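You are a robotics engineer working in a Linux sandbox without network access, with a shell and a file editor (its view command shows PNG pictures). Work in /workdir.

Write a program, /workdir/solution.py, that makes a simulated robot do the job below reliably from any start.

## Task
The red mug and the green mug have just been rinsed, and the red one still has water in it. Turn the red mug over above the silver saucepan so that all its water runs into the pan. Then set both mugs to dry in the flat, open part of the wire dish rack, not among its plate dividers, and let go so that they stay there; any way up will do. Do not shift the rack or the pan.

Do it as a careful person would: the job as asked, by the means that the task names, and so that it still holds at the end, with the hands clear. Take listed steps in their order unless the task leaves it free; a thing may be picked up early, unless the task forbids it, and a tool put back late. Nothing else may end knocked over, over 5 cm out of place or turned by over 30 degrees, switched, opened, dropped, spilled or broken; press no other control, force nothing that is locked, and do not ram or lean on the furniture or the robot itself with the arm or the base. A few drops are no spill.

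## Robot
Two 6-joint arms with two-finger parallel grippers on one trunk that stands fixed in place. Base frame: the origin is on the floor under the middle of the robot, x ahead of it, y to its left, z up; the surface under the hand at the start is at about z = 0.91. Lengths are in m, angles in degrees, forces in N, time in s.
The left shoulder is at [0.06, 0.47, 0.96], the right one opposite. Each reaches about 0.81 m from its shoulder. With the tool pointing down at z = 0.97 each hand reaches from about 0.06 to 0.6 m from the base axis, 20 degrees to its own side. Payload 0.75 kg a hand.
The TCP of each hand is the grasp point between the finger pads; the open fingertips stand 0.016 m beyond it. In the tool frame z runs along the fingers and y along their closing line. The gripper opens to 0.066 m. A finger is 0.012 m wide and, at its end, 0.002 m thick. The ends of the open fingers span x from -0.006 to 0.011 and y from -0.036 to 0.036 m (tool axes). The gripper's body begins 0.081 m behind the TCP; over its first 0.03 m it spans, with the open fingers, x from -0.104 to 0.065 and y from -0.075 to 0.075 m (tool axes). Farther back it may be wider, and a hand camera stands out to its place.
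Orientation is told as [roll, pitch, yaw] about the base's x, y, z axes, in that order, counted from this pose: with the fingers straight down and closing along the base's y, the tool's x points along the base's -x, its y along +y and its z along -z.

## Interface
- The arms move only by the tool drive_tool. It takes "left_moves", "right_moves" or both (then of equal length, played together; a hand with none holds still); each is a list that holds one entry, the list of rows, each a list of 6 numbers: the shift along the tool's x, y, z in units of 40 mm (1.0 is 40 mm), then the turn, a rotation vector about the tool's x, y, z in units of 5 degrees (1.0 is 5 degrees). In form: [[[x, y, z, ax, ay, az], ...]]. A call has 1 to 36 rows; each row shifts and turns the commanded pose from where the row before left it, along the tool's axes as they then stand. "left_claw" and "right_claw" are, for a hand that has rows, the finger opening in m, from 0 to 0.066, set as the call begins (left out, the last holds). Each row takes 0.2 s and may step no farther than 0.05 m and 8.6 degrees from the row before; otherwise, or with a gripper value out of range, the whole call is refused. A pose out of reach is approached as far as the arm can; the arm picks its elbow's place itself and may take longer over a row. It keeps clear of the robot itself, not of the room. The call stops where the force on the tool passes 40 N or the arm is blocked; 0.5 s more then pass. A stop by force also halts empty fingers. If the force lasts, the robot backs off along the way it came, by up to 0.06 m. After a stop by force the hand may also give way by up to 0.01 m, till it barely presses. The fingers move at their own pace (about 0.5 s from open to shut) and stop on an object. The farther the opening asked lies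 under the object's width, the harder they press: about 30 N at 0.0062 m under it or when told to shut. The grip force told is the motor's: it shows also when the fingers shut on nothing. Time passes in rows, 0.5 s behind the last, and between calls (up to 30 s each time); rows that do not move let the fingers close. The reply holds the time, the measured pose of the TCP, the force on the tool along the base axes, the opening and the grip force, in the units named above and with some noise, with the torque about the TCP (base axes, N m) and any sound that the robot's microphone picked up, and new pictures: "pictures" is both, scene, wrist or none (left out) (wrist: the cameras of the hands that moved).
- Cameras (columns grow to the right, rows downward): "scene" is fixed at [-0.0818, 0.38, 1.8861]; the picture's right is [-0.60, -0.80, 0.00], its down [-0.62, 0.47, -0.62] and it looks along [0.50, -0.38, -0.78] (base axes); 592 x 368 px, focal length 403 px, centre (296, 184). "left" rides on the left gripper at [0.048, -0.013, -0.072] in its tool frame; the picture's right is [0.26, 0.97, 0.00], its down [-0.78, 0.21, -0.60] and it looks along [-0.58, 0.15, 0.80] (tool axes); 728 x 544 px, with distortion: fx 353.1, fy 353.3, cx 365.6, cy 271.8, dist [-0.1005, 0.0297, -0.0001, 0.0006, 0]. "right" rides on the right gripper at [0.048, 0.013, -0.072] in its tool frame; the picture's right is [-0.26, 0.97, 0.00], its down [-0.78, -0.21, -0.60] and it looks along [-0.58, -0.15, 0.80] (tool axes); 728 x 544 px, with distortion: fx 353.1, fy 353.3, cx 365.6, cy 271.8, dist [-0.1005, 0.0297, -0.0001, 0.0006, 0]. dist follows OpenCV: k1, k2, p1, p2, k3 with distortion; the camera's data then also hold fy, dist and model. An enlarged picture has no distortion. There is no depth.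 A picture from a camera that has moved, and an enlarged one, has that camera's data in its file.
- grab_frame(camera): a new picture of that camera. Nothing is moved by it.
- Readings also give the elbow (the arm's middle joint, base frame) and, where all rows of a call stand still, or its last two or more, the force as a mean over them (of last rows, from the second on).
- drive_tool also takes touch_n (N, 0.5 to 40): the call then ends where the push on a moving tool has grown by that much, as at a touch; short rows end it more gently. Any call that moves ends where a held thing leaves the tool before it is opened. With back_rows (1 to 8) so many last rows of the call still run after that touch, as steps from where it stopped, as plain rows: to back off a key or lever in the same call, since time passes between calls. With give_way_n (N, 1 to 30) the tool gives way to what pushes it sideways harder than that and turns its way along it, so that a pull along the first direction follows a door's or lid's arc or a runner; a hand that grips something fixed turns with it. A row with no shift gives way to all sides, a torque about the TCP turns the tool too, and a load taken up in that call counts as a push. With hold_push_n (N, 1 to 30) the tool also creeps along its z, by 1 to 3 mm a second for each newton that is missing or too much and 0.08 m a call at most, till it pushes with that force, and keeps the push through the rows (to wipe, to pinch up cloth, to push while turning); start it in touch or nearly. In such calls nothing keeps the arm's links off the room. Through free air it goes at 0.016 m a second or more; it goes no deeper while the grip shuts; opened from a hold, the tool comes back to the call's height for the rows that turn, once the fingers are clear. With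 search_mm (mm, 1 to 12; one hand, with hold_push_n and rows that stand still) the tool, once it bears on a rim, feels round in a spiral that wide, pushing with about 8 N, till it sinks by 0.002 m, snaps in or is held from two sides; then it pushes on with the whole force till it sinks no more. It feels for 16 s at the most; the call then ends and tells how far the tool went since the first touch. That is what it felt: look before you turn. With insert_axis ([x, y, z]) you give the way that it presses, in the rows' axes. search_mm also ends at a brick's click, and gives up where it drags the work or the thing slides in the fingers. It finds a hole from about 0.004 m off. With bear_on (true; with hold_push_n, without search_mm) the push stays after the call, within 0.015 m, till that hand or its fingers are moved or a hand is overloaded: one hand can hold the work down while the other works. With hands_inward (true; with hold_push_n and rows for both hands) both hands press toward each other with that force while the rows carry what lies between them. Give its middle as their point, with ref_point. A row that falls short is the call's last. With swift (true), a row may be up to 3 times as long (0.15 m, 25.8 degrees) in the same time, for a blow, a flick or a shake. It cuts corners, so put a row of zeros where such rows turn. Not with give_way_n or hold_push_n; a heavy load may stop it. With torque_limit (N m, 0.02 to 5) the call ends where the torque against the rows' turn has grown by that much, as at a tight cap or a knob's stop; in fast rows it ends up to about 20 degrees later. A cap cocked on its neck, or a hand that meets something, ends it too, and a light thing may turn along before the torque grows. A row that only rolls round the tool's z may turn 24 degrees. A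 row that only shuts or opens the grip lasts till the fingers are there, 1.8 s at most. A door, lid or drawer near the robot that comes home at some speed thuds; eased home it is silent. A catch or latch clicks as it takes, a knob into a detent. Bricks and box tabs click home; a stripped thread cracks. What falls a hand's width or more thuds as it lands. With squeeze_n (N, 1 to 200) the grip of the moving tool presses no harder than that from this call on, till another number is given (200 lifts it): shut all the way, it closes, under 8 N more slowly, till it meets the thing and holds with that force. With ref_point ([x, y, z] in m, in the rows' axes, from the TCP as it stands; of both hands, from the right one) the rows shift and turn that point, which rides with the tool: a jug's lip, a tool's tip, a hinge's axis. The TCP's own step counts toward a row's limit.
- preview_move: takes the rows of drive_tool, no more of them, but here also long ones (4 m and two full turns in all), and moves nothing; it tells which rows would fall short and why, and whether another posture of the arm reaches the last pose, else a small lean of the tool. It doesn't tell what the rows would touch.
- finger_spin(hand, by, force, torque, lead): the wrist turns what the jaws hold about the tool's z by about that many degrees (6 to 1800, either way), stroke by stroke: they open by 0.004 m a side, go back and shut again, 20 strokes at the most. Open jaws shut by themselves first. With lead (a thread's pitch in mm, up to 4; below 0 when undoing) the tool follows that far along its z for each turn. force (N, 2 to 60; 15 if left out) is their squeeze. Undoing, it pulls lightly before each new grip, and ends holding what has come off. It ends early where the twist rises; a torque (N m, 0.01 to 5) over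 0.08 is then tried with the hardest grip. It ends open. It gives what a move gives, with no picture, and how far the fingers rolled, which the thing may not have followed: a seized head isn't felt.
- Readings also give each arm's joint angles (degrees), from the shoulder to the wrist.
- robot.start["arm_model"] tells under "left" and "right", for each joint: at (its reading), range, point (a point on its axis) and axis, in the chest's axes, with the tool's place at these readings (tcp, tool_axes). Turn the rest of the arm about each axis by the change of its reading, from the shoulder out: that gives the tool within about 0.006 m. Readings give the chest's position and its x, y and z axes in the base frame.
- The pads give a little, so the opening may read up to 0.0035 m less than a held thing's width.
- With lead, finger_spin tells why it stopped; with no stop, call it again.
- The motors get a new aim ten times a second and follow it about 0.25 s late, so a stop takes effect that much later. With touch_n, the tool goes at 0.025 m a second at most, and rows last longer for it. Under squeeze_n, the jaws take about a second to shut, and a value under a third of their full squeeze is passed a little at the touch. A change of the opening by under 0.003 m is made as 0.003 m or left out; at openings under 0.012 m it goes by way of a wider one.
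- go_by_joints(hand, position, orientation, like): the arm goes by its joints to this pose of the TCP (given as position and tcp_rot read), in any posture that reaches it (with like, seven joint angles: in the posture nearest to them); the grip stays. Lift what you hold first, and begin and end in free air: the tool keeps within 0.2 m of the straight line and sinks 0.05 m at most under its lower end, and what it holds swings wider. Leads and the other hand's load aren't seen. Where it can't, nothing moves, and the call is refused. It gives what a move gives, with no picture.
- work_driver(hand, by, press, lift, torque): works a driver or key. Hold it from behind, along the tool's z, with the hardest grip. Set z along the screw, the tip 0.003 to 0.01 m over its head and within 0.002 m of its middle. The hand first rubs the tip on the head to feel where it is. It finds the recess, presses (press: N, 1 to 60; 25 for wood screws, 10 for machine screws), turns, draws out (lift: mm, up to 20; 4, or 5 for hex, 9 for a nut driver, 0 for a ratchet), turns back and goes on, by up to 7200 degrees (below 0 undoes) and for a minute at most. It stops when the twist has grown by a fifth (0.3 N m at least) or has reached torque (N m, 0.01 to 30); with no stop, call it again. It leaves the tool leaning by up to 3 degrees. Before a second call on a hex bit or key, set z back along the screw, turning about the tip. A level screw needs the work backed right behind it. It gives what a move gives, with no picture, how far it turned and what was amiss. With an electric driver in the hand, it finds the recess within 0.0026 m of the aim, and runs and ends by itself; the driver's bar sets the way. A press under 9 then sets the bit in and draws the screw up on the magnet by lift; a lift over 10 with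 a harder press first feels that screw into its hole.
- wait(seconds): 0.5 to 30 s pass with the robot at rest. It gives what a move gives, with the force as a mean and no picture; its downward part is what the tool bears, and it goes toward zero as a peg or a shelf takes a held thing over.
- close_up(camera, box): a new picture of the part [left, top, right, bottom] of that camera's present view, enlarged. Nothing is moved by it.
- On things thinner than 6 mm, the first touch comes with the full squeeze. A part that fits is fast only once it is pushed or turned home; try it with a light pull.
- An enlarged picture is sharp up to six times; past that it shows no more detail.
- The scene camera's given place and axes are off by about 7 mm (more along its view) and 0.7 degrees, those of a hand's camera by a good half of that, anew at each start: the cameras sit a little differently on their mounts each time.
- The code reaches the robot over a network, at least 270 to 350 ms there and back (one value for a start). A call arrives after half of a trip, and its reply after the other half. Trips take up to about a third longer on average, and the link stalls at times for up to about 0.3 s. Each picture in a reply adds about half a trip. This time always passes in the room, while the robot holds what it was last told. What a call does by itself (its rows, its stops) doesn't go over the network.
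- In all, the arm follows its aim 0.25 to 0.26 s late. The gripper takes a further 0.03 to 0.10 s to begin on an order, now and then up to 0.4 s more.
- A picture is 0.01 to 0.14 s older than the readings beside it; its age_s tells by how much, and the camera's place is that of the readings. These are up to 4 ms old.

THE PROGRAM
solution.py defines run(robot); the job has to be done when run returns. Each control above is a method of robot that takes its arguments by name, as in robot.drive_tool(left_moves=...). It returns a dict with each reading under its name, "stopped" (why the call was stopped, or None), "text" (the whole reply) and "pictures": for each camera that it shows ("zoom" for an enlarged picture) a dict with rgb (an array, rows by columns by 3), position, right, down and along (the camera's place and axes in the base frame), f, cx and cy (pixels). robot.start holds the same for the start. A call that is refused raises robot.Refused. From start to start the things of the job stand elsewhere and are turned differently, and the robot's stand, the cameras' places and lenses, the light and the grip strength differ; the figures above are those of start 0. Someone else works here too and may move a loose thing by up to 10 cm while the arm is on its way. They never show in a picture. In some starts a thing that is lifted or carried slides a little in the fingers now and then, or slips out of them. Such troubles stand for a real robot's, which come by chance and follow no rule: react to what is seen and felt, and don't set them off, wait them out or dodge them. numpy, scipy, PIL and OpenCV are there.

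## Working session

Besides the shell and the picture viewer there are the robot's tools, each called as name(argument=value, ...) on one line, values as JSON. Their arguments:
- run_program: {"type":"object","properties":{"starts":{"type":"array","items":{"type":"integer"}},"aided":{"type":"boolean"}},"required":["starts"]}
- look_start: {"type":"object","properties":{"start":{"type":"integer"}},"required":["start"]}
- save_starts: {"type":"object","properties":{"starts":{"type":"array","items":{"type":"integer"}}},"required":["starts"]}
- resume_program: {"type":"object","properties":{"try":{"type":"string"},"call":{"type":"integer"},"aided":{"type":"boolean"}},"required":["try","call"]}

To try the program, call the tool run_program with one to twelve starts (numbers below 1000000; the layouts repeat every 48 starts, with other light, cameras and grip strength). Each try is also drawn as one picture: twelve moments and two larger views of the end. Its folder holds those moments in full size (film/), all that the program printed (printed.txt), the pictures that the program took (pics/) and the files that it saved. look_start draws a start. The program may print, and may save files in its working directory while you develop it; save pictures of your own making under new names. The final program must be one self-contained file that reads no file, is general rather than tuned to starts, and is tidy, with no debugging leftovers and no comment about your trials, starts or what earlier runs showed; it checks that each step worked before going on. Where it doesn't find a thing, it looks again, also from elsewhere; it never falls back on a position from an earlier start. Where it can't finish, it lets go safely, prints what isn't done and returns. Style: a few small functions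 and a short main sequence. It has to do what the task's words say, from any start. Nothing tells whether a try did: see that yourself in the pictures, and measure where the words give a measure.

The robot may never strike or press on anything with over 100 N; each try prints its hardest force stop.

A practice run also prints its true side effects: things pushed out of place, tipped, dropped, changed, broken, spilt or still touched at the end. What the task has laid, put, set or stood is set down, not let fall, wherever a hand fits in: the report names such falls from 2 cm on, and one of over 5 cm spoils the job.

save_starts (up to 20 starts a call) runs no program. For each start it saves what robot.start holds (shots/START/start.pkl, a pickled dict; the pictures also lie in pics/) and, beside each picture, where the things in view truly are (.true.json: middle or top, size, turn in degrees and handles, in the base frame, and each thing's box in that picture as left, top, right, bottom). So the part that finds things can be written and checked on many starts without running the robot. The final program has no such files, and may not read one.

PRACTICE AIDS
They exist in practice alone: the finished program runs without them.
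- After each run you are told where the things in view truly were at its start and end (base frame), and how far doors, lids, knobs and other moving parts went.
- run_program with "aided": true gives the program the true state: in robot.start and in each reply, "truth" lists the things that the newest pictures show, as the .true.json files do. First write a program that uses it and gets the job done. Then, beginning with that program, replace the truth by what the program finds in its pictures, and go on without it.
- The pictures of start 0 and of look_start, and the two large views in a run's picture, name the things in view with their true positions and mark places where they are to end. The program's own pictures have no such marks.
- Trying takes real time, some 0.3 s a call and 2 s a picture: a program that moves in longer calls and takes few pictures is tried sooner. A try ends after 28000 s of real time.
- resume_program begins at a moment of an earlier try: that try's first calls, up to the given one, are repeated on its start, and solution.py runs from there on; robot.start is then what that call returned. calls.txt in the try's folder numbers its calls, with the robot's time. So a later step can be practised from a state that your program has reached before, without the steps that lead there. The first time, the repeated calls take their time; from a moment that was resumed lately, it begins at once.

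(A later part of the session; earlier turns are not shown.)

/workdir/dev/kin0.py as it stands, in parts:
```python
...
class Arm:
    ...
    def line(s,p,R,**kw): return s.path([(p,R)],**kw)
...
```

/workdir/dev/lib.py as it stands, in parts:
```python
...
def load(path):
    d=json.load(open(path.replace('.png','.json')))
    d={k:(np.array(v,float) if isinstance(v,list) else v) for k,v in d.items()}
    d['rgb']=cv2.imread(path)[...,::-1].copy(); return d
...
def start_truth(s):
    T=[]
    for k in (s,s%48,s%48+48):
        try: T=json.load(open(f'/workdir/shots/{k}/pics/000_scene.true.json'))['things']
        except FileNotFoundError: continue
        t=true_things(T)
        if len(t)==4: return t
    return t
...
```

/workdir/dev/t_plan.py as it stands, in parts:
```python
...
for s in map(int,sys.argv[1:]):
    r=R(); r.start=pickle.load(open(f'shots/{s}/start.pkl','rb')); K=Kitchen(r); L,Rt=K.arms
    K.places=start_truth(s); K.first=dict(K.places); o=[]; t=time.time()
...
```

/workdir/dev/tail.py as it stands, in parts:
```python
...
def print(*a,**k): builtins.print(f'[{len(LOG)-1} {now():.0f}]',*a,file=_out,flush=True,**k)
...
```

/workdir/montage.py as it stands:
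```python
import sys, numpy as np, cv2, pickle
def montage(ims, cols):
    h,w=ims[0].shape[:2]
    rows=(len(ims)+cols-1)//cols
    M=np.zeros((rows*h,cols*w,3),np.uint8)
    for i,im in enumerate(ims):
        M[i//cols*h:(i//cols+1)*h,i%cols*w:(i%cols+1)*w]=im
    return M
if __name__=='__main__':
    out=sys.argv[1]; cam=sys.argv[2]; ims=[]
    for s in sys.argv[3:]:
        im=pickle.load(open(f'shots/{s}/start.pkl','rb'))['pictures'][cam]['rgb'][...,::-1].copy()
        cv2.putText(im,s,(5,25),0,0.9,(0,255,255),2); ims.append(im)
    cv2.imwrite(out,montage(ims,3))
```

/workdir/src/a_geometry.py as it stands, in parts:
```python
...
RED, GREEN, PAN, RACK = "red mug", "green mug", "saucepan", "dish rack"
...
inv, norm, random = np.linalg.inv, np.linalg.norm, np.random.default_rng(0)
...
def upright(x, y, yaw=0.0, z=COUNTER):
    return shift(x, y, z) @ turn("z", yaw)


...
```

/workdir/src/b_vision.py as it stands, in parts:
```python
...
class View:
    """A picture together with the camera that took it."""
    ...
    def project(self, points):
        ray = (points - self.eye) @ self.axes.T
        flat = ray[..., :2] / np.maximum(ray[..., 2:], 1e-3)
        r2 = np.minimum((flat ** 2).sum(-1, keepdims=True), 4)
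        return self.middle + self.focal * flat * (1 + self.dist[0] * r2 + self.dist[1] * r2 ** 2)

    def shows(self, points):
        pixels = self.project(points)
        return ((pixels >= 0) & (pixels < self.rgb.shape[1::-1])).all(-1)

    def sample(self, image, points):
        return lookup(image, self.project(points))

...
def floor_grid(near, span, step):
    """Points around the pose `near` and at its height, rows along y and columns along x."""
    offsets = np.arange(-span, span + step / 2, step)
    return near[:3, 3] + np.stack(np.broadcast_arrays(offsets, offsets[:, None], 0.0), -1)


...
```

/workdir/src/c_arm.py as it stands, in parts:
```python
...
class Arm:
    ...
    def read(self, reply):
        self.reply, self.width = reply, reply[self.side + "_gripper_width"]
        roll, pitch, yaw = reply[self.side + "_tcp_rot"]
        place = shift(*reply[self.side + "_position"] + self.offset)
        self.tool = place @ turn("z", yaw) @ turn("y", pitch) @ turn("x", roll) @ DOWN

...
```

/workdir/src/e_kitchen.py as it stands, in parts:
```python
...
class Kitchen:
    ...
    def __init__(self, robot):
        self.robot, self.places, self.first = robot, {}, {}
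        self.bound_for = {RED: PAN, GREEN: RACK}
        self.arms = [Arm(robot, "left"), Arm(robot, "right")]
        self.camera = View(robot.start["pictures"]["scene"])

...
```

```bash
cd /workdir; grep -h "grasp slid" runs/01[78]_start*/out.txt | cut -c1-130 | awk '$5>0' | head -120
```

```text
[38 114]   grasp slid 12.4 [-1.9 -6.6  7.8 -4.7  0.4 -0. ] w 0.0048 (0.356 0.025 1.059 h139 t5) T(0.323 0.021 1.060 h142 t0) tilt4
[44 121]   grasp slid 7.8 [ 5.5 -3.6  2.9 -1.  -2.2 -0.7] w 0.0048 (0.480 -0.115 1.063 h125 t2) T(0.451 -0.122 1.069 h128 t0) tilt
[51 148]   grasp slid 5.9 [-1.3 -2.4 -3.5 -1.   1.7 -0. ] w 0.0048 (0.507 -0.118 1.281 h29 t144) T(0.504 -0.157 1.212 h24 t0) tilt
[59 162]   grasp slid 2.7 [ 1.4  0.2  0.3  0.2 -1.9  0. ] w 0.0046 (0.329 0.011 1.065 h120 t2) T(0.298 0.003 1.067 h124 t0) tilt3 
[95 254]   grasp slid 5.0 [-3.6  1.9  2.6 -0.1  0.7  0. ] w 0.0046 (0.411 0.220 1.060 h-165 t2) T(0.385 0.219 1.060 h-165 t0) tilt
[102 262]   grasp slid 0.9 [ 0.1 -0.4  0.4 -0.  -0.2 -0.1] w 0.0046 (0.580 0.307 1.073 h-132 t9) T(0.547 0.307 1.073 h-132 t0) til
[127 324]   grasp slid 4.3 [-4.3  0.4  0.1  0.5  0.6  0. ] w 0.0053 (0.376 0.113 1.059 h125 t2) T(0.354 0.108 1.062 h121 t0) tilt1
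[133 330]   grasp slid 1.0 [-0.9 -0.3  0.3  0.3  0.3 -0.2] w 0.0053 (0.570 0.178 1.070 h140 t13) T(0.539 0.179 1.069 h136 t0) tilt
[37 108]   grasp slid 3.2 [-0.7  0.3 -1.1  1.7  0.4 -0. ] w 0.0057 (0.349 -0.046 1.056 h-178 t1) T(0.357 -0.029 1.052 h-170 t0) ti
[43 117]   grasp slid 9.1 [-8.6 -1.3 -0.6 -0.4  4.2 -0.4] w 0.0054 (0.575 -0.352 1.061 h148 t4) T(0.577 -0.337 1.055 h157 t0) tilt
[51 129]   grasp slid 5.0 [ 4.4  1.8  0.3  0.9 -2.   0.5] w 0.0054 (0.548 -0.354 1.061 h139 t3) T(0.558 -0.340 1.058 h147 t0) tilt
[58 158]   grasp slid 8.6 [-1.6 -6.8 -3.2 -3.2  0.9 -0. ] w 0.0051 (0.601 -0.324 1.292 h-175 t142) T(0.595 -0.270 1.223 h177 t0) t
[67 175]   grasp slid 18.0 [-15.9   0.1  -1.5  -0.7  11.3  -0.1] w 0.0038 (0.557 -0.075 1.088 h-141 t34) T(0.550 -0.072 1.069 h-11
[73 188]   grasp slid 12.2 [10.   5.8 -1.   2.3 -5.3  0.4] w 0.0038 (0.274 -0.095 1.062 h-165 t6) T(0.288 -0.070 1.057 h-147 t0) t
[79 197]   grasp slid 3.7 [-3.6 -0.9  0.1  0.1  1.   0. ] w 0.0038 (0.300 -0.056 1.068 h-165 t1) T(0.309 -0.035 1.062 h-147 t0) ti
[103 258]   grasp slid 12.6 [-11.4  -5.3   0.2  -1.5   3.5   0.2] w 0.0051 (0.352 0.113 1.042 h126 t6) T(0.366 0.146 1.037 h141 t0
[111 269]   grasp slid 1.1 [ 0.6 -0.9 -0.2 -0.1 -0.4  0. ] w 0.0051 (0.564 0.184 1.067 h-127 t16) T(0.568 0.209 1.071 h-112 t0) ti
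[141 337]   grasp slid 13.7 [ 5.7 10.9  3.2  0.8 -5.7 -0.6] w 0.0051 (0.310 0.014 1.042 h-150 t12) T(0.329 0.047 1.035 h-131 t0) t
[149 346]   grasp slid 1.1 [-0.8  0.5  0.1  0.2  0.8 -0. ] w 0.0051 (0.549 0.038 1.066 h-117 t17) T(0.546 0.070 1.061 h-99 t0) til
[39 141]   grasp slid 18.2 [ 11.  -12.2   6.7  -0.7  -2.4   0. ] w 0.0063 (0.461 0.073 1.062 h20 t5) T(0.459 0.077 1.071 h0 t0) ti
[45 147]   grasp slid 10.9 [ 0.2  2.7  6.7 -0.3 -2.9 -0.8] w 0.0063 (0.453 0.114 1.069 h23 t3) T(0.457 0.115 1.073 h4 t0) tilt1 m=
[53 160]   grasp slid 8.8 [-0.2 -3.6 -7.  -0.8  1.3  1.9] w 0.0063 (0.452 0.112 1.059 h26 t2) T(0.457 0.114 1.067 h5 t0) tilt2 m=(
[58 168]   grasp slid 7.7 [-0.5  2.9  5.5  0.7 -1.5 -0.9] w 0.0063 (0.450 0.118 1.066 h23 t1) T(0.456 0.118 1.069 h3 t0) tilt2 m=(
[88 269]   grasp slid 13.7 [10.8 -8.2  1.2  0.8 -2.8  0. ] w 0.0044 (0.459 0.108 1.033 h2 t4) T(0.463 0.108 1.037 h-13 t0) tilt3 m
[96 279]   grasp slid 1.2 [ 0.  -0.4  1.  -0.2  0.1 -0. ] w 0.0044 (0.447 0.119 1.061 h16 t1) T(0.453 0.120 1.063 h1 t0) tilt3 m=(
[127 382]   grasp slid 14.6 [  7.1 -12.3   2.3  -2.9  -1.9   0.1] w 0.0044 (0.457 0.102 1.038 h3 t3) T(0.465 0.106 1.039 h-14 t0) 
[134 390]   grasp slid 2.0 [0.8 0.4 1.4 0.3 0.3 0.4] w 0.0044 (0.436 0.129 1.065 h12 t1) T(0.443 0.130 1.067 h-6 t0) tilt3 m=(79, 
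[166 492]   grasp slid 18.2 [16.9 -5.4  1.3  2.3 -4.  -0.5] w 0.0049 (0.469 0.110 1.033 h-6 t6) T(0.472 0.107 1.037 h-26 t0) tilt5
[173 499]   grasp slid 3.4 [ 0.3 -0.3  2.  -0.6 -0.   1.9] w 0.0049 (0.447 0.119 1.066 h-4 t1) T(0.453 0.121 1.071 h-26 t0) tilt2 
[207 602]   grasp slid 14.3 [10.1 -9.   3.  -3.2 -2.3 -0.2] w 0.0049 (0.450 0.099 1.046 h-29 t3) T(0.458 0.104 1.047 h-44 t0) tilt
[215 611]   grasp slid 0.9 [-0.5  0.5 -0.4 -0.   0.3 -0.2] w 0.0049 (0.437 0.128 1.064 h-22 t0) T(0.446 0.130 1.065 h-36 t0) tilt4
[246 719]   grasp slid 11.9 [11.4  2.2 -1.1  2.7  0.1 -0.2] w 0.0044 (0.465 0.111 1.034 h-33 t4) T(0.470 0.109 1.036 h-52 t0) tilt
[253 727]   grasp slid 3.7 [ 0.5  0.   3.2 -0.3 -0.4 -0. ] w 0.0044 (0.453 0.116 1.067 h-35 t0) T(0.459 0.118 1.071 h-54 t0) tilt2
[285 832]   grasp slid 12.2 [12.  -2.1  0.2 -0.7 -2.1 -0. ] w 0.0046 (0.453 0.104 1.033 h-52 t1) T(0.462 0.107 1.033 h-66 t0) tilt
[292 840]   grasp slid 1.7 [-1.3 -0.1  0.9  0.1  0.5  0. ] w 0.0044 (0.440 0.125 1.065 h-45 t1) T(0.449 0.126 1.065 h-59 t0) tilt3
[36 108]   grasp slid 16.3 [-7.6 -0.1  9.4 -1.3  9.2 -0. ] w 0.0064 (0.373 -0.001 1.052 h171 t10) T(0.364 -0.013 1.045 h178 t0) ti
[42 118]   grasp slid 4.8 [ 3.3  0.8 -2.   0.7 -2.4 -0. ] w 0.0064 (0.595 -0.366 1.064 h157 t3) T(0.592 -0.372 1.067 h165 t0) tilt
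[49 145]   grasp slid 2.6 [ 0.2 -1.7 -0.5 -2.2 -0.3 -0. ] w 0.0062 (0.736 -0.313 1.278 h-156 t143) T(0.718 -0.309 1.207 h-164 t0) 
[57 160]   grasp slid 4.9 [-4.6 -0.6 -0.1  2.   2.1 -0. ] w 0.0061 (0.620 -0.068 1.087 h-153 t27) T(0.602 -0.083 1.073 h-146 t0) t
[85 229]   grasp slid 16.5 [16.4 -2.4  0.4 -0.5 -3.1  0.1] w 0.0052 (0.382 0.224 1.047 h35 t8) T(0.373 0.205 1.041 h57 t0) tilt3 m
[91 235]   grasp slid 1.0 [ 0.9  0.2  0.2  0.4 -0.2  0.2] w 0.0052 (0.577 0.156 1.071 h18 t15) T(0.564 0.153 1.071 h38 t0) tilt14 
[41 123]   grasp slid 12.6 tip(lean 35 t 10.5 r -36.0 z 76.1) tip(lean 32 t 2.7 r -34.7 z 73.6) w 0.0063 (0.437 -0.045 1.062 h16 t
[47 130]   grasp slid 2.0 tip(lean 32 t 2.7 r -34.7 z 73.6) tip(lean 31 t 3.1 r -35.0 z 72.8) w 0.0063 (0.583 -0.256 1.070 h-26 t1
[54 160]   grasp slid 2.6 tip(lean 31 t 3.1 r -35.0 z 72.8) tip(lean 31 t 3.3 r -32.8 z 73.1) w 0.0063 (0.696 -0.178 1.295 h31 t14
[63 179]   grasp slid 3.1 tip(lean 31 t 3.3 r -32.8 z 73.1) tip(lean 30 t 3.4 r -34.3 z 73.0) w 0.0055 (0.410 -0.059 1.061 h18 t2)
[95 254]   grasp slid 10.6 tip(lean 34 t 10.3 r -36.0 z 75.9) tip(lean 35 t 0.5 r -38.3 z 76.4) w 0.0063 (0.530 0.193 1.033 h-16 t
[103 264]   grasp slid 9.4 tip(lean 35 t 0.5 r -38.3 z 76.4) tip(lean 30 t -1.5 r -39.6 z 75.3) w 0.0059 (0.713 0.356 1.075 h18 t2
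[134 340]   grasp slid 20.8 tip(lean 35 t 10.5 r 36.0 z 76.1) tip(lean 29 t -1.8 r 34.0 z 76.2) w 0.0059 (0.453 0.081 1.045 h15 t7
[39 112]   grasp slid 2.6 tip(lean 21 t 6.3 r -36.0 z 72.4) tip(lean 21 t 5.9 r -36.9 z 70.3) w 0.0055 (0.369 -0.193 1.062 h-176 t
[45 119]   grasp slid 3.8 tip(lean 21 t 5.9 r -36.9 z 70.3) tip(lean 19 t 5.6 r -35.8 z 68.3) w 0.0055 (0.560 -0.352 1.063 h143 t1
[52 147]   grasp slid 3.9 tip(lean 19 t 5.6 r -35.8 z 68.3) tip(lean 19 t 3.6 r -35.7 z 70.3) w 0.0051 (0.580 -0.327 1.291 h180 t1
[60 165]   grasp slid 4.0 tip(lean 19 t 3.6 r -35.7 z 70.3) tip(lean 18 t 5.6 r -35.6 z 68.1) w 0.0051 (0.323 -0.037 1.064 h-157 t
[88 235]   grasp slid 5.4 tip(lean 24 t 7.1 r 36.0 z 73.1) tip(lean 21 t 5.4 r 36.8 z 71.2) w 0.0059 (0.375 0.175 1.062 h-2 t3) T(
[96 245]   grasp slid 0.8 tip(lean 21 t 5.4 r 36.8 z 71.2) tip(lean 21 t 5.5 r 37.3 z 71.6) w 0.0059 (0.574 0.143 1.065 h-37 t14) 
[126 316]   grasp slid 15.0 tip(lean 31 t 9.3 r 36.0 z 75.1) tip(lean 26 t 2.7 r 37.5 z 73.7) w 0.0047 (0.318 0.069 1.045 h-160 t9
[134 326]   grasp slid 2.5 tip(lean 26 t 2.7 r 37.5 z 73.7) tip(lean 27 t 2.2 r 37.0 z 74.4) w 0.0047 (0.558 0.054 1.075 h-109 t20
[36 112]   grasp slid 16.7 tip(lean 26 t 7.8 r 36.0 z 73.8) tip(lean 22 t 4.1 r 34.8 z 82.8) w 0.0053 (0.358 -0.007 1.045 h-32 t6)
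[42 119]   grasp slid 1.5 tip(lean 22 t 4.1 r 34.8 z 82.8) tip(lean 22 t 4.1 r 34.5 z 83.1) w 0.0053 (0.521 -0.202 1.061 h-79 t1) 
[49 148]   grasp slid 15.2 tip(lean 22 t 4.1 r 34.5 z 83.1) tip(lean 18 t -1.9 r 34.4 z 86.3) w 0.0053 (0.546 -0.204 1.296 h-158 t
[57 166]   grasp slid 12.9 tip(lean 18 t -1.9 r 34.4 z 86.3) tip(lean 16 t 2.8 r 33.6 z 85.6) w 0.0047 (0.291 -0.014 1.060 h-75 t7
[62 176]   grasp slid 3.4 tip(lean 16 t 2.8 r 33.6 z 85.6) tip(lean 15 t 3.0 r 34.4 z 86.7) w 0.0036 (0.298 -0.015 1.064 h-51 t1) 
[88 242]   grasp slid 7.6 tip(lean 35 t 10.5 r -36.0 z 76.1) tip(lean 32 t 9.3 r -33.1 z 76.6) w 0.0055 (0.344 0.218 1.049 h-19 t3
[98 257]   grasp slid 5.6 tip(lean 32 t 9.3 r -33.1 z 76.6) tip(lean 29 t 8.1 r -33.3 z 74.4) w 0.0044 (0.738 0.356 1.075 h-2 t22)
[38 118]   grasp slid 2.6 tip(lean 31 t 9.4 r 36.0 z 75.2) tip(lean 32 t 7.7 r 36.9 z 74.0) w 0.0052 (0.358 0.001 1.034 h-61 t5) T
[45 126]   grasp slid 3.7 tip(lean 32 t 7.7 r 36.9 z 74.0) tip(lean 33 t 7.8 r 38.3 z 72.6) w 0.0052 (0.556 -0.202 1.063 h-103 t2)
[52 154]   grasp slid 9.8 tip(lean 33 t 7.8 r 38.3 z 72.6) tip(lean 29 t 3.0 r 38.5 z 74.8) w 0.0052 (0.577 -0.202 1.284 h-151 t14
[61 173]   grasp slid 6.4 tip(lean 29 t 3.0 r 38.5 z 74.8) tip(lean 30 t 6.5 r 38.4 z 76.7) w 0.0049 (0.342 0.016 1.066 h-84 t2) T
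[91 244]   grasp slid 2.3 tip(lean 22 t 6.7 r 36.0 z 72.8) tip(lean 22 t 6.0 r 35.0 z 72.7) w 0.0044 (0.447 0.292 1.060 h-118 t3) 
[97 251]   grasp slid 0.7 tip(lean 22 t 6.0 r 35.0 z 72.7) tip(lean 22 t 5.3 r 35.1 z 72.9) w 0.0044 (0.649 0.318 1.073 h-69 t15) 
[127 322]   grasp slid 7.2 tip(lean 29 t 8.7 r 36.0 z 74.5) tip(lean 28 t 5.6 r 35.2 z 73.2) w 0.0047 (0.376 0.073 1.052 h-70 t5) 
[135 332]   grasp slid 3.9 tip(lean 28 t 5.6 r 35.2 z 73.2) tip(lean 26 t 4.2 r 35.5 z 72.7) w 0.0047 (0.648 0.187 1.072 h-50 t21)
[36 116]   grasp slid 20.5 tip(lean 35 t 10.5 r -36.0 z 76.1) tip(lean 25 t 5.7 r -30.4 z 76.1) w 0.0057 (0.287 0.070 1.064 h-123 
[42 124]   grasp slid 11.3 tip(lean 25 t 5.7 r -30.4 z 76.1) tip(lean 20 t 1.6 r -30.6 z 77.0) w 0.0053 (0.544 -0.234 1.068 h162 t
[49 153]   grasp slid 9.4 tip(lean 20 t 1.6 r -30.6 z 77.0) tip(lean 15 t 0.1 r -32.2 z 77.6) w 0.0047 (0.556 -0.206 1.293 h-179 t
[41 121]   grasp slid 6.4 tip(lean 35 t 10.5 r 36.0 z 76.1) tip(lean 31 t 11.4 r 33.9 z 73.0) w 0.006 (0.425 -0.036 1.053 h-117 t5
[47 127]   grasp slid 2.7 tip(lean 31 t 11.4 r 33.9 z 73.0) tip(lean 31 t 11.5 r 33.7 z 71.7) w 0.006 (0.552 -0.224 1.067 h-114 t2
[54 156]   grasp slid 6.8 tip(lean 31 t 11.5 r 33.7 z 71.7) tip(lean 29 t 8.4 r 32.5 z 71.8) w 0.0057 (0.636 -0.214 1.283 h-147 t1
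[63 173]   grasp slid 6.0 tip(lean 29 t 8.4 r 32.5 z 71.8) tip(lean 30 t 12.1 r 33.1 z 71.6) w 0.0057 (0.383 -0.061 1.063 h-114 t3
[96 248]   grasp slid 1.7 tip(lean 34 t 10.1 r -36.0 z 75.7) tip(lean 34 t 9.7 r -36.8 z 75.1) w 0.0063 (0.425 0.269 1.044 h-114 t
[104 259]   grasp slid 1.0 tip(lean 34 t 9.7 r -36.8 z 75.1) tip(lean 34 t 9.7 r -37.2 z 75.9) w 0.0063 (0.676 0.292 1.068 h-47 t1
[137 335]   grasp slid 4.8 tip(lean 34 t 10.2 r 36.0 z 75.9) tip(lean 33 t 10.0 r 34.0 z 72.2) w 0.0057 (0.438 0.066 1.032 h-100 t
[146 345]   grasp slid 2.5 tip(lean 33 t 10.0 r 34.0 z 72.2) tip(lean 35 t 9.7 r 34.7 z 72.1) w 0.0057 (0.680 0.159 1.078 h-76 t21
[36 109]   grasp slid 6.2 tip(lean 24 t 7.3 r 36.0 z 73.3) tip(lean 23 t 12.9 r 35.9 z 70.9) w 0.0053 (0.381 -0.139 1.056 h-91 t5)
[44 117]   grasp slid 3.5 tip(lean 23 t 12.9 r 35.9 z 70.9) tip(lean 21 t 11.7 r 35.7 z 70.7) w 0.0053 (0.543 -0.212 1.060 h-102 t
[51 146]   grasp slid 3.1 tip(lean 21 t 11.7 r 35.7 z 70.7) tip(lean 21 t 10.1 r 35.6 z 71.1) w 0.005 (0.578 -0.220 1.286 h-138 t1
[59 161]   grasp slid 6.1 tip(lean 21 t 10.1 r 35.6 z 71.1) tip(lean 18 t 11.3 r 36.0 z 70.0) w 0.0048 (0.390 -0.095 1.066 h-87 t4
[89 231]   grasp slid 13.7 tip(lean 22 t 6.5 r -36.0 z 72.6) tip(lean 21 t 0.0 r -40.5 z 70.3) w 0.0048 (0.348 0.023 1.052 h97 t1)
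[97 242]   grasp slid 2.4 tip(lean 21 t 0.0 r -40.5 z 70.3) tip(lean 21 t 0.5 r -39.4 z 69.6) w 0.0048 (0.615 0.234 1.068 h140 t14
[130 318]   grasp slid 7.2 tip(lean 34 t 10.2 r 36.0 z 75.9) tip(lean 32 t 7.1 r 32.9 z 74.7) w 0.0063 (0.352 -0.026 1.067 h-69 t6
[136 325]   grasp slid 1.2 tip(lean 32 t 7.1 r 32.9 z 74.7) tip(lean 32 t 6.2 r 33.3 z 74.4) w 0.0063 (0.596 0.106 1.079 h-34 t14)
[34 109]   grasp slid 4.5 tip(lean 14 t 4.2 r 36.0 z 70.6) tip(lean 13 t 8.2 r 37.2 z 70.2) w 0.0051 (0.342 -0.054 1.058 h-56 t2) 
[41 117]   grasp slid 1.7 tip(lean 13 t 8.2 r 37.2 z 70.2) tip(lean 13 t 8.7 r 37.0 z 69.1) w 0.0051 (0.410 -0.245 1.067 h-95 t1) 
[48 146]   grasp slid 3.4 tip(lean 13 t 8.7 r 37.0 z 69.1) tip(lean 12 t 6.9 r 36.5 z 71.3) w 0.0048 (0.458 -0.246 1.298 h-165 t14
[58 164]   grasp slid 3.7 tip(lean 12 t 6.9 r 36.5 z 71.3) tip(lean 12 t 8.5 r 38.0 z 71.3) w 0.0048 (0.289 -0.021 1.062 h-75 t2) 
[83 230]   grasp slid 5.0 tip(lean 11 t 3.4 r 36.0 z 69.9) tip(lean 11 t 7.8 r 36.9 z 69.7) w 0.0038 (0.339 0.156 1.058 h-150 t2) 
[89 236]   grasp slid 1.3 tip(lean 11 t 7.8 r 36.9 z 69.7) tip(lean 11 t 7.3 r 36.6 z 69.0) w 0.0038 (0.566 0.186 1.072 h-96 t14) 
[130 340]   grasp slid 3.4 tip(lean 29 t 8.8 r 36.0 z 74.7) tip(lean 28 t 12.0 r 36.1 z 73.9) w 0.0051 (0.359 0.079 1.056 h-74 t1)
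[138 349]   grasp slid 3.6 tip(lean 28 t 12.0 r 36.1 z 73.9) tip(lean 27 t 11.9 r 36.1 z 70.9) w 0.0051 (0.573 0.046 1.067 h-54 t1
[35 116]   grasp slid 7.8 tip(lean 35 t 10.5 r -36.0 z 76.1) tip(lean 32 t 8.2 r -33.6 z 75.1) w 0.0065 (0.293 0.001 1.039 h-19 t4
[40 124]   grasp slid 1.9 tip(lean 32 t 8.2 r -33.6 z 75.1) tip(lean 32 t 7.4 r -34.4 z 74.3) w 0.0065 (0.584 -0.275 1.060 h-51 t1
[47 152]   grasp slid 15.7 tip(lean 32 t 7.4 r -34.4 z 74.3) tip(lean 28 t 1.5 r -34.4 z 75.8) w 0.0063 (0.626 -0.241 1.274 h35 t1
[55 171]   grasp slid 13.3 tip(lean 28 t 1.5 r -34.4 z 75.8) tip(lean 26 t 5.1 r -34.5 z 73.7) w 0.0055 (0.290 0.015 1.062 h22 t9)
[60 181]   grasp slid 1.8 tip(lean 26 t 5.1 r -34.5 z 73.7) tip(lean 26 t 5.7 r -34.1 z 75.1) w 0.0055 (0.276 0.014 1.067 h6 t0) T
[88 251]   grasp slid 4.2 tip(lean 34 t 10.2 r -36.0 z 75.9) tip(lean 34 t 8.1 r -34.7 z 74.6) w 0.0074 (0.349 0.248 1.055 h-51 t2
[96 262]   grasp slid 3.0 tip(lean 34 t 8.1 r -34.7 z 74.6) tip(lean 34 t 7.7 r -35.6 z 71.9) w 0.0074 (0.711 0.311 1.069 h32 t15)
[139 367]   grasp slid 11.4 tip(lean 35 t 10.5 r -36.0 z 76.1) tip(lean 32 t 6.5 r -35.1 z 71.1) w 0.0072 (0.378 0.133 1.053 h-0 t
[146 376]   grasp slid 3.8 tip(lean 32 t 6.5 r -35.1 z 71.1) tip(lean 32 t 6.8 r -33.9 z 70.9) w 0.0072 (0.689 0.228 1.075 h41 t19
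[37 114]   grasp slid 8.0 tip(lean 35 t 10.5 r -36.0 z 76.1) tip(lean 35 t 6.1 r -38.4 z 78.8) w 0.0055 (0.433 -0.066 1.050 h-163 
[43 122]   grasp slid 5.3 tip(lean 35 t 6.1 r -38.4 z 78.8) tip(lean 33 t 4.9 r -38.1 z 76.7) w 0.0055 (0.609 -0.332 1.066 h159 t2
[59 158]   grasp slid 3.9 tip(lean 33 t 4.9 r -38.1 z 76.7) tip(lean 32 t 5.0 r -38.0 z 74.4) w 0.0053 (0.615 -0.330 1.068 h156 t2
[66 187]   grasp slid 5.4 tip(lean 32 t 5.0 r -38.0 z 74.4) tip(lean 32 t 3.8 r -36.7 z 79.5) w 0.0053 (0.735 -0.273 1.299 h-150 t
[82 221]   grasp slid 6.4 tip(lean 32 t 3.8 r -36.7 z 79.5) tip(lean 29 t 5.0 r -37.3 z 75.3) w 0.0051 (0.353 -0.003 1.068 h-146 t
[110 292]   grasp slid 2.8 tip(lean 28 t 8.3 r -36.0 z 74.2) tip(lean 29 t 7.3 r -36.8 z 72.4) w 0.0051 (0.370 0.269 1.051 h88 t7)
[118 302]   grasp slid 1.6 tip(lean 29 t 7.3 r -36.8 z 72.4) tip(lean 29 t 7.4 r -36.1 z 72.6) w 0.0048 (0.630 0.234 1.071 h46 t15
[148 373]   grasp slid 11.0 tip(lean 35 t 10.5 r 36.0 z 76.1) tip(lean 31 t 8.0 r 36.4 z 69.9) w 0.0053 (0.386 0.062 1.057 h-157 t
[154 381]   grasp slid 2.5 tip(lean 31 t 8.0 r 36.4 z 69.9) tip(lean 30 t 7.5 r 36.2 z 68.8) w 0.0053 (0.623 0.100 1.077 h-89 t23)
[33 112]   grasp slid 4.5 tip(lean 32 t 9.5 r 36.0 z 75.2) tip(lean 31 t 7.8 r 39.5 z 73.7) w 0.005 (0.372 -0.141 1.058 h-40 t3) T
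[39 119]   grasp slid 4.0 tip(lean 31 t 7.8 r 39.5 z 73.7) tip(lean 31 t 5.5 r 39.6 z 75.2) w 0.005 (0.553 -0.180 1.059 h-94 t1) T
[46 148]   grasp slid 2.8 tip(lean 31 t 5.5 r 39.6 z 75.2) tip(lean 31 t 3.6 r 39.6 z 74.6) w 0.005 (0.609 -0.177 1.285 h-150 t145
[54 165]   grasp slid 4.2 tip(lean 31 t 3.6 r 39.6 z 74.6) tip(lean 29 t 7.1 r 38.7 z 73.4) w 0.0048 (0.307 0.020 1.065 h-68 t1) T
```

```bash
cd /workdir; cat > dev/l_force.py <<'E'
exec(open('/workdir/dev/lib.py').read())
rows=[]
for run in sorted(glob.glob('runs/01[78]_start*')):
    L=pickle.load(open(run+'/log.pkl','rb'))
    for i,(n,k,r) in enumerate(L):
        if n!='drive_tool': continue
        side='left' if 'left_moves' in k else 'right'
        j=r[side+'_joint angles']; f=norm(r[side+'_wrist_force'])
        rows.append((j[3],f,bool(r['stopped'])))
        if r['stopped'] and 'force' in r['stopped']:
            m=np.array(k[side+'_moves'][0]); print(run[5:],i,side,np.round(j),np.round(r[side+'_wrist_force']),len(m),r['stopped'][11:18],'%.3f %.1f'%(norm(m[:,:3],axis=1).max()*.04,norm(m[:,3:],axis=1).max()*5), r[side+'_gripper_force'])
rows=np.array(rows)
for lo in range(0,100,5):
    s=rows[(rows[:,0]>=lo)&(rows[:,0]<lo+5)]
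    if len(s): print(lo,len(s),'mean %.0f max %.0f stops %d'%(s[:,1].mean(),s[:,1].max(),s[:,2].sum()))
E
python3 dev/l_force.py
```

```text
018_start14 92 left [16. 33.  0. 37. -4. 59.  5.] [ 2. -0.  1.] 2 row 2 ( 0.011 0.9 26.1
018_start14 93 left [16. 32.  0. 39. -5. 58.  5.] [-17.   5. -11.] 2 row 2 ( 0.018 1.8 26.1
018_start38 141 left [ 27.  36.   0.  36. -16.  58.  30.] [ 6. -4.  5.] 2 row 2 ( 0.015 1.3 33.4
018_start46 46 right [ 24.  42.   0.  37. -48.  45. -19.] [-33. -16. -14.] 15 row 7 ( 0.004 2.5 33.0
018_start46 47 right [ 26.  42.   0.  41. -61.  40. -19.] [-28. -15. -11.] 11 row 8 ( 0.006 2.4 33.7
018_start46 48 right [ 27.  42.   0.  46. -70.  38. -18.] [-24. -14.  -8.] 5 row 5 ( 0.006 2.3 33.3
018_start46 49 right [ 22.  38.   0.  33. -36.  54. -11.] [-31. -12. -16.] 11 row 10  0.029 6.0 32.7
018_start46 50 right [ 22.  39.   0.  36. -36.  55.  -8.] [-31. -14. -16.] 3 row 3 ( 0.017 4.3 32.9
018_start46 51 right [ 21.  35.   0.  41. -34.  56.  -4.] [-24.  -9. -11.] 3 row 3 ( 0.023 3.4 33.1
018_start46 52 right [ 18.  27.   0.  39. -18.  85.  32.] [-2. -0. -3.] 14 row 14  0.021 5.8 33.1
018_start46 70 right [ 25.  29.   0.  34. -16.  90.  30.] [-8. -4. -8.] 24 row 7 ( 0.019 2.7 33.3
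018_start46 71 right [ 31.  29.   0.  35. -15.  90.  27.] [-10.  -7.  -9.] 19 row 5 ( 0.019 2.7 32.9
018_start46 72 right [ 33.  28.   0.  38. -14.  88.  27.] [-22. -15. -20.] 15 row 3 ( 0.026 3.7 33.4
018_start46 73 right [ 44.  30.   0.  33. -13.  92.  22.] [-22. -21. -22.] 17 row 10  0.018 2.6 32.8
018_start46 74 right [ 46.  28.   0.  36. -12.  89.  21.] [-21. -22. -24.] 9 row 4 ( 0.022 3.3 33.2
018_start46 75 right [ 49.  28.   0.  38. -11.  88.  20.] [-19. -24. -23.] 7 row 3 ( 0.028 3.7 32.8
10 1 mean 2 max 2 stops 0
15 6 mean 17 max 20 stops 0
20 8 mean 17 max 33 stops 0
25 23 mean 22 max 38 stops 0
30 67 mean 27 max 39 stops 5
35 198 mean 24 max 41 stops 9
40 299 mean 22 max 37 stops 2
45 165 mean 22 max 36 stops 1
50 167 mean 17 max 34 stops 0
55 103 mean 13 max 28 stops 0
60 64 mean 14 max 31 stops 0
65 69 mean 17 max 26 stops 0
70 79 mean 15 max 23 stops 0
75 64 mean 13 max 24 stops 0
80 47 mean 12 max 19 stops 1
85 43 mean 13 max 20 stops 0
90 188 mean 12 max 22 stops 0
95 43 mean 8 max 16 stops 0
```

```bash
cd /workdir; for r in runs/012_start*; do echo == $r; tail -5 $r/out.txt | cut -c1-250; done; python3 - <<'E'
import pickle
L=pickle.load(open('/workdir/runs/018_start46/log.pkl','rb'))
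print(L[46][2]['text']); print(L[45][2]['text'])
E
```

```text
== runs/012_start12
inspect red 0.85 102 214 [ 0.416 -0.122] -170.0 0.39
  stage 0 175 213 [ 2.8 -2.6  8.5  1.3 -0.6] [ 0.415 -0.125  0.919] 1.4
  stage 1 126 214 [-0.7 -0.2 -0.9 -0.4  0.3] [ 0.415 -0.125  0.918] 0.9
  at [ 0.1 -0.5  0.8 -0.1 -0.5  0.1]
LIFT red 0 0 h 0.077 w 0.0074 fwd,toward fingers -18.0 119.0 tilt 89 z 0.941
== runs/012_start16
inspect red 0.50 113 214 [ 0.367 -0.093] -16.0 0.28
  stage 0 153 176 [-0.4 -1.3  1.   2.1 -2.1] [ 0.364 -0.095  0.911] 2.9
  stage 1 118 186 [ 3.7 -1.5  0.5  0.2 -0.4] [ 0.367 -0.097  0.911] 3.4
  at [ 0.8 -0.5 -0.2 -0.1 -0.2  0.3]
LIFT red 15 0 h 0.056 w 0.0065 fwd,toward fingers -11.0 90.0 tilt 89 z 0.941
== runs/012_start26
inspect red 0.83 134 213 [ 0.467 -0.127] 178.0 0.42
  stage 0 112 185 [ 6.1 -0.1  6.4  1.3  0.3] [ 0.458 -0.121  0.916] 1.3
  stage 1 107 187 [ 0.5  0.  -0.8  0.2  0. ] [ 0.458 -0.121  0.916] 1.5
  at [0.  0.3 1.7 0.  0.  0.2]
LIFT red 30 0.008 h 0.090 w 0.0091 fwd,toward fingers -26.0 98.0 tilt 89 z 0.941
== runs/012_start29
inspect red 0.59 85 214 [ 0.404 -0.084] -12.0 0.24
  stage 0 74 165 [-4.9 -2.6  4.1  0.8 -1.5] [ 0.403 -0.082  0.914] 1.7
  stage 1 72 165 [ 1.3 -0.2 -0.9  0.4 -0.2] [ 0.403 -0.082  0.913] 2.0
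  at [-0.4 -0.2  0.3 -0.  -0.1  0.2]
LIFT red 30 0 h 0.074 w 0.0089 fwd,toward fingers 16.0 87.0 tilt 89 z 0.941
== runs/012_start6
inspect green 0.86 131 214 [0.458 0.235] 154.0 0.25
  stage 0 187 214 [ 1.2 -0.6  1.3  1.1  0.3] [0.459 0.235 0.911] 1.2
  stage 1 6 214 [ 1.6 -3.1 -1.1  0.1 -0.2] [0.459 0.239 0.91 ] 1.2
  at [ 1.6 -1.6 -6.7 -0.  -0.9  0. ]
t: 138.2
left_position: [0.1014, 0.707, 1.154]
left_tcp_rot: [-0.7, 1.3, 79.9]
left_wrist_force: [0.4, 1.0, 0.5]
left_torque: [-0.02, 0.0, 0.0]
left_gripper_width: 0.0421
left_gripper_force: 0.1
left_joint angles: [-80.6, -18.9, 0.0, 91.3, 0.7, 108.9, -0.5]
left_elbow: [0.053, 0.4299, 1.263]
right_position: [0.7369, -0.28, 1.1392]
right_tcp_rot: [-70.1, -19.0, 73.5]
right_wrist_force: [-32.8, -16.0, -13.5]
right_torque: [0.06, -0.22, 0.23]
right_gripper_width: 0.0053
right_gripper_force: 33.0
right_joint angles: [24.4, 41.8, 0.0, 36.6, -48.4, 45.3, -19.3]
right_elbow: [0.2833, -0.3692, 1.144]
right joints allow a turn about the tool's z of: [190.0, -150.0]
chest position: [0.0003, -0.0001, 0.9599]
chest axes: [[1.0, 0.0, -0.0001], [0.0, 1.0, 0.0], [0.0001, 0.0, 1.0]]
stops so far: 1, the hardest at 40 N
stopped in row 7 (right hand): the force on the tool passed its limit at 40 N (the readings are from after the stop); the commanded pose is now the measured one
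t: 136.1
left_position: [0.1014, 0.7071, 1.1539]
left_tcp_rot: [-0.7, 1.3, 79.9]
left_wrist_force: [0.3, 0.8, 0.7]
left_torque: [0.01, -0.03, -0.05]
left_gripper_width: 0.0421
left_gripper_force: 0.1
left_joint angles: [-80.6, -18.9, 0.0, 91.3, 0.7, 108.9, -0.5]
left_elbow: [0.053, 0.4299, 1.263]
right_position: [0.7274, -0.2988, 1.176]
right_tcp_rot: [-65.9, -29.0, 67.9]
right_wrist_force: [-17.0, -8.7, -7.8]
right_torque: [0.16, 0.36, -0.18]
right_gripper_width: 0.0053
right_gripper_force: 32.9
right_joint angles: [22.8, 40.9, 0.0, 29.7, -40.1, 51.5, -18.1]
right_elbow: [0.2829, -0.3758, 1.1479]
right joints allow a turn about the tool's z of: [190.0, -150.0]
chest position: [0.0003, -0.0001, 0.9599]
chest axes: [[1.0, 0.0, -0.0001], [0.0, 1.0, 0.0], [0.0001, 0.0, 1.0]]
```

```bash
cd /workdir; cat > dev/l_edge.py <<'E'
exec(open('/workdir/dev/lib.py').read())
ims=[]
for s in range(48):
    try: st=pickle.load(open(f'shots/{s}/start.pkl','rb'))
    except FileNotFoundError: continue
    v=View(st['pictures']['scene']); t=start_truth(s)
    g=floor_grid(upright(0.55,0),0.6,0.004)
    im=np.stack([v.sample(v.rgb[...,c],g) for c in (2,1,0)],-1).astype(np.uint8)[:,40:250].copy()
    for n,T in t.items():
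        u=((T[0,3]+0.05)/0.004-40,(T[1,3]+0.6)/0.004); cv2.circle(im,(int(u[0]),int(u[1])),int({PAN:.09,RACK:.01}.get(n,.039)/0.004),(0,255,255),1)
    for x in (0.2,0.3,0.4): cv2.line(im,(int((x+0.05)/0.004-40),0),(int((x+0.05)/0.004-40),300),(255,255,0),1)
    cv2.putText(im,str(s),(5,20),0,0.6,(255,255,255),2)
    ims.append(im)
print(len(ims))
ims=ims[:24]
cv2.imwrite('v/edge.png',np.vstack([np.hstack(ims[i:i+8]) for i in range(0,24,8)]))
E
python3 dev/l_edge.py; ls shots | wc -l
```

```text
48
100
```

View /workdir/v/edge.png

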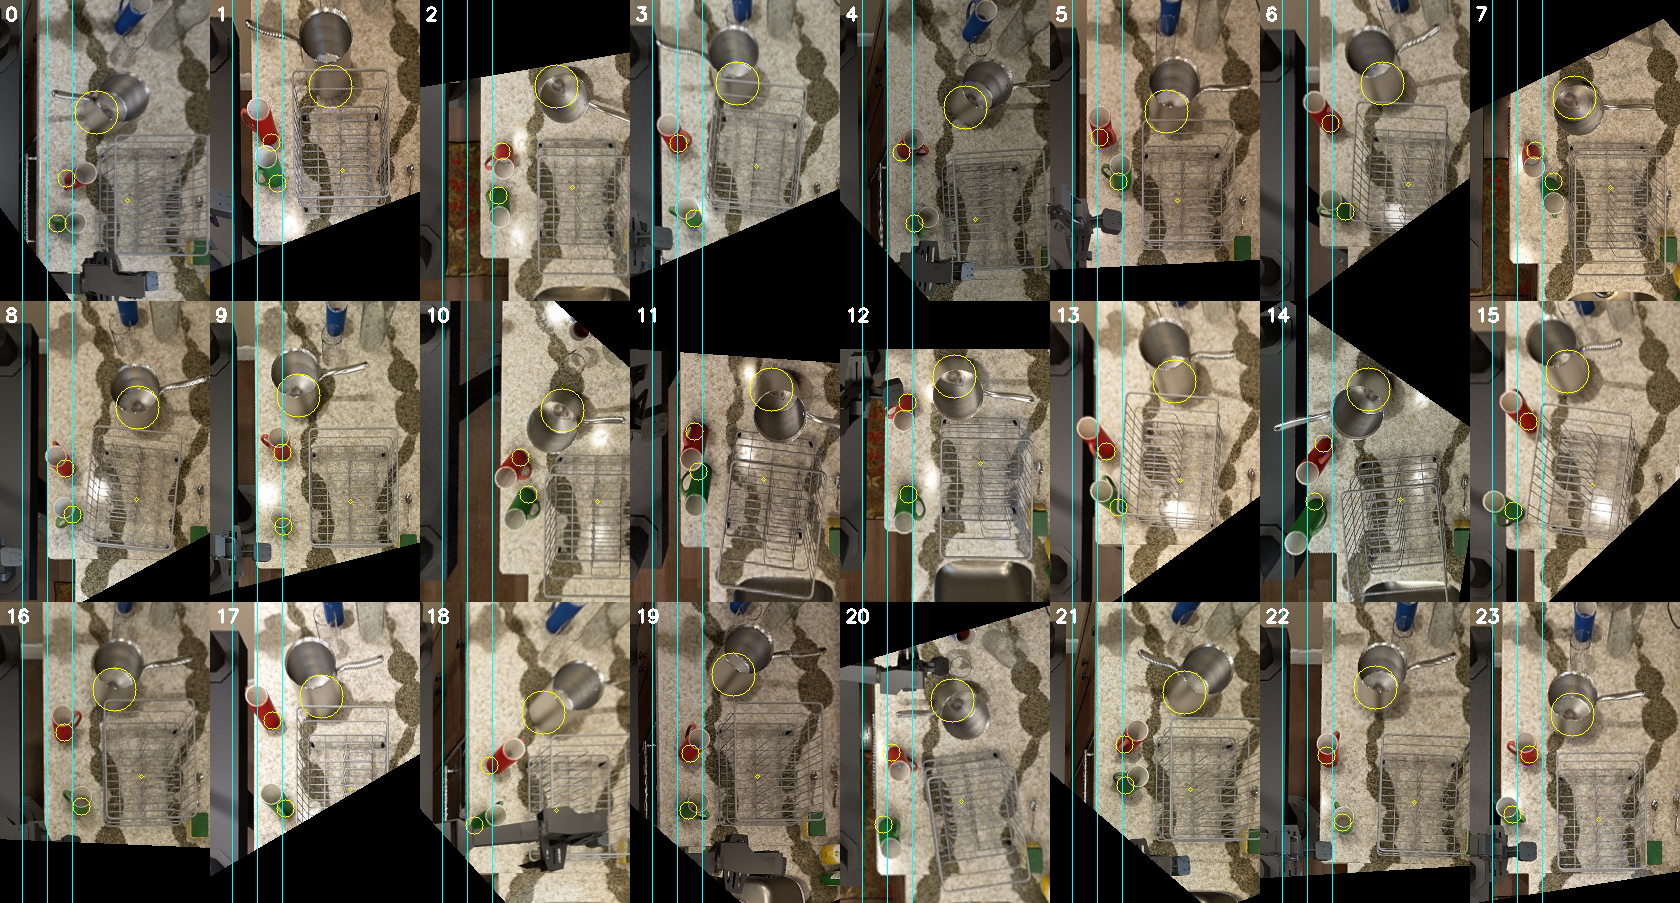

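```bash
cd /workdir; cat > dev/l_lying.py <<'E'
exec(open('/workdir/dev/lib.py').read())
ims=[]
for run in ['018_start10','012_start12','012_start16','012_start26','012_start29']:
    L=pickle.load(open(f'runs/{run}/log.pkl','rb')); n=0
    for i,(nm,k,r) in enumerate(L):
        ly=[o for o in r.get('truth') or [] if o['name']=='mug' and o['tilt']>60 and o['centre'][2]<0.96]
        if ly and r.get('pictures') and n<(12 if '018' in run else 1):
            for c,p in r['pictures'].items():
                v=View(p); P=np.array(ly[0]['centre']); u=v.project(P); h=0.11*v.focal[0]/norm(P-v.eye)
                if not v.shows(P): continue
                M=np.array([[150/h,0,150-150/h*u[0]],[0,150/h,150-150/h*u[1]]])
                im=cv2.warpAffine(p['rgb'][...,::-1].copy(),M,(300,300),flags=cv2.INTER_CUBIC); cv2.putText(im,f'{run} {i} {c}',(3,15),0,0.45,(0,255,255),1); ims.append(im); n+=1
                if n==1: print(run,i,ly[0])
while len(ims)%4: ims.append(ims[0]*0)
cv2.imwrite('v/lying.png',np.vstack([np.hstack(ims[i:i+4]) for i in range(0,len(ims),4)]))
E
python3 dev/l_lying.py
```

```text
018_start10 138 {'name': 'mug', 'centre': [0.498, 0.12, 0.941], 'size': [0.116, 0.078, 0.095], 'yaw': -163.0, 'tilt': 89, 'foot_top_z': [0.879, 1.002], 'handles': [[0.455, 0.099, 0.917]]}
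012_start12 41 {'name': 'mug', 'centre': [0.462, 0.257, 0.946], 'size': [0.116, 0.078, 0.095], 'yaw': -53.0, 'tilt': 89, 'foot_top_z': [0.897, 0.995], 'handles': [[0.5, 0.219, 0.937]]}
012_start16 65 {'name': 'mug', 'centre': [0.379, 0.294, 0.941], 'size': [0.116, 0.078, 0.095], 'yaw': -160.0, 'tilt': 89, 'foot_top_z': [0.879, 1.002], 'handles': [[0.331, 0.285, 0.917]]}
012_start26 37 {'name': 'mug', 'centre': [0.356, 0.167, 0.941], 'size': [0.116, 0.078, 0.095], 'yaw': -23.0, 'tilt': 89, 'foot_top_z': [0.879, 1.002], 'handles': [[0.397, 0.141, 0.917]]}
012_start29 42 {'name': 'mug', 'centre': [0.473, 0.241, 0.941], 'size': [0.116, 0.078, 0.095], 'yaw': 125.0, 'tilt': 89, 'foot_top_z': [0.879, 1.002], 'handles': [[0.452, 0.285, 0.917]]}
```

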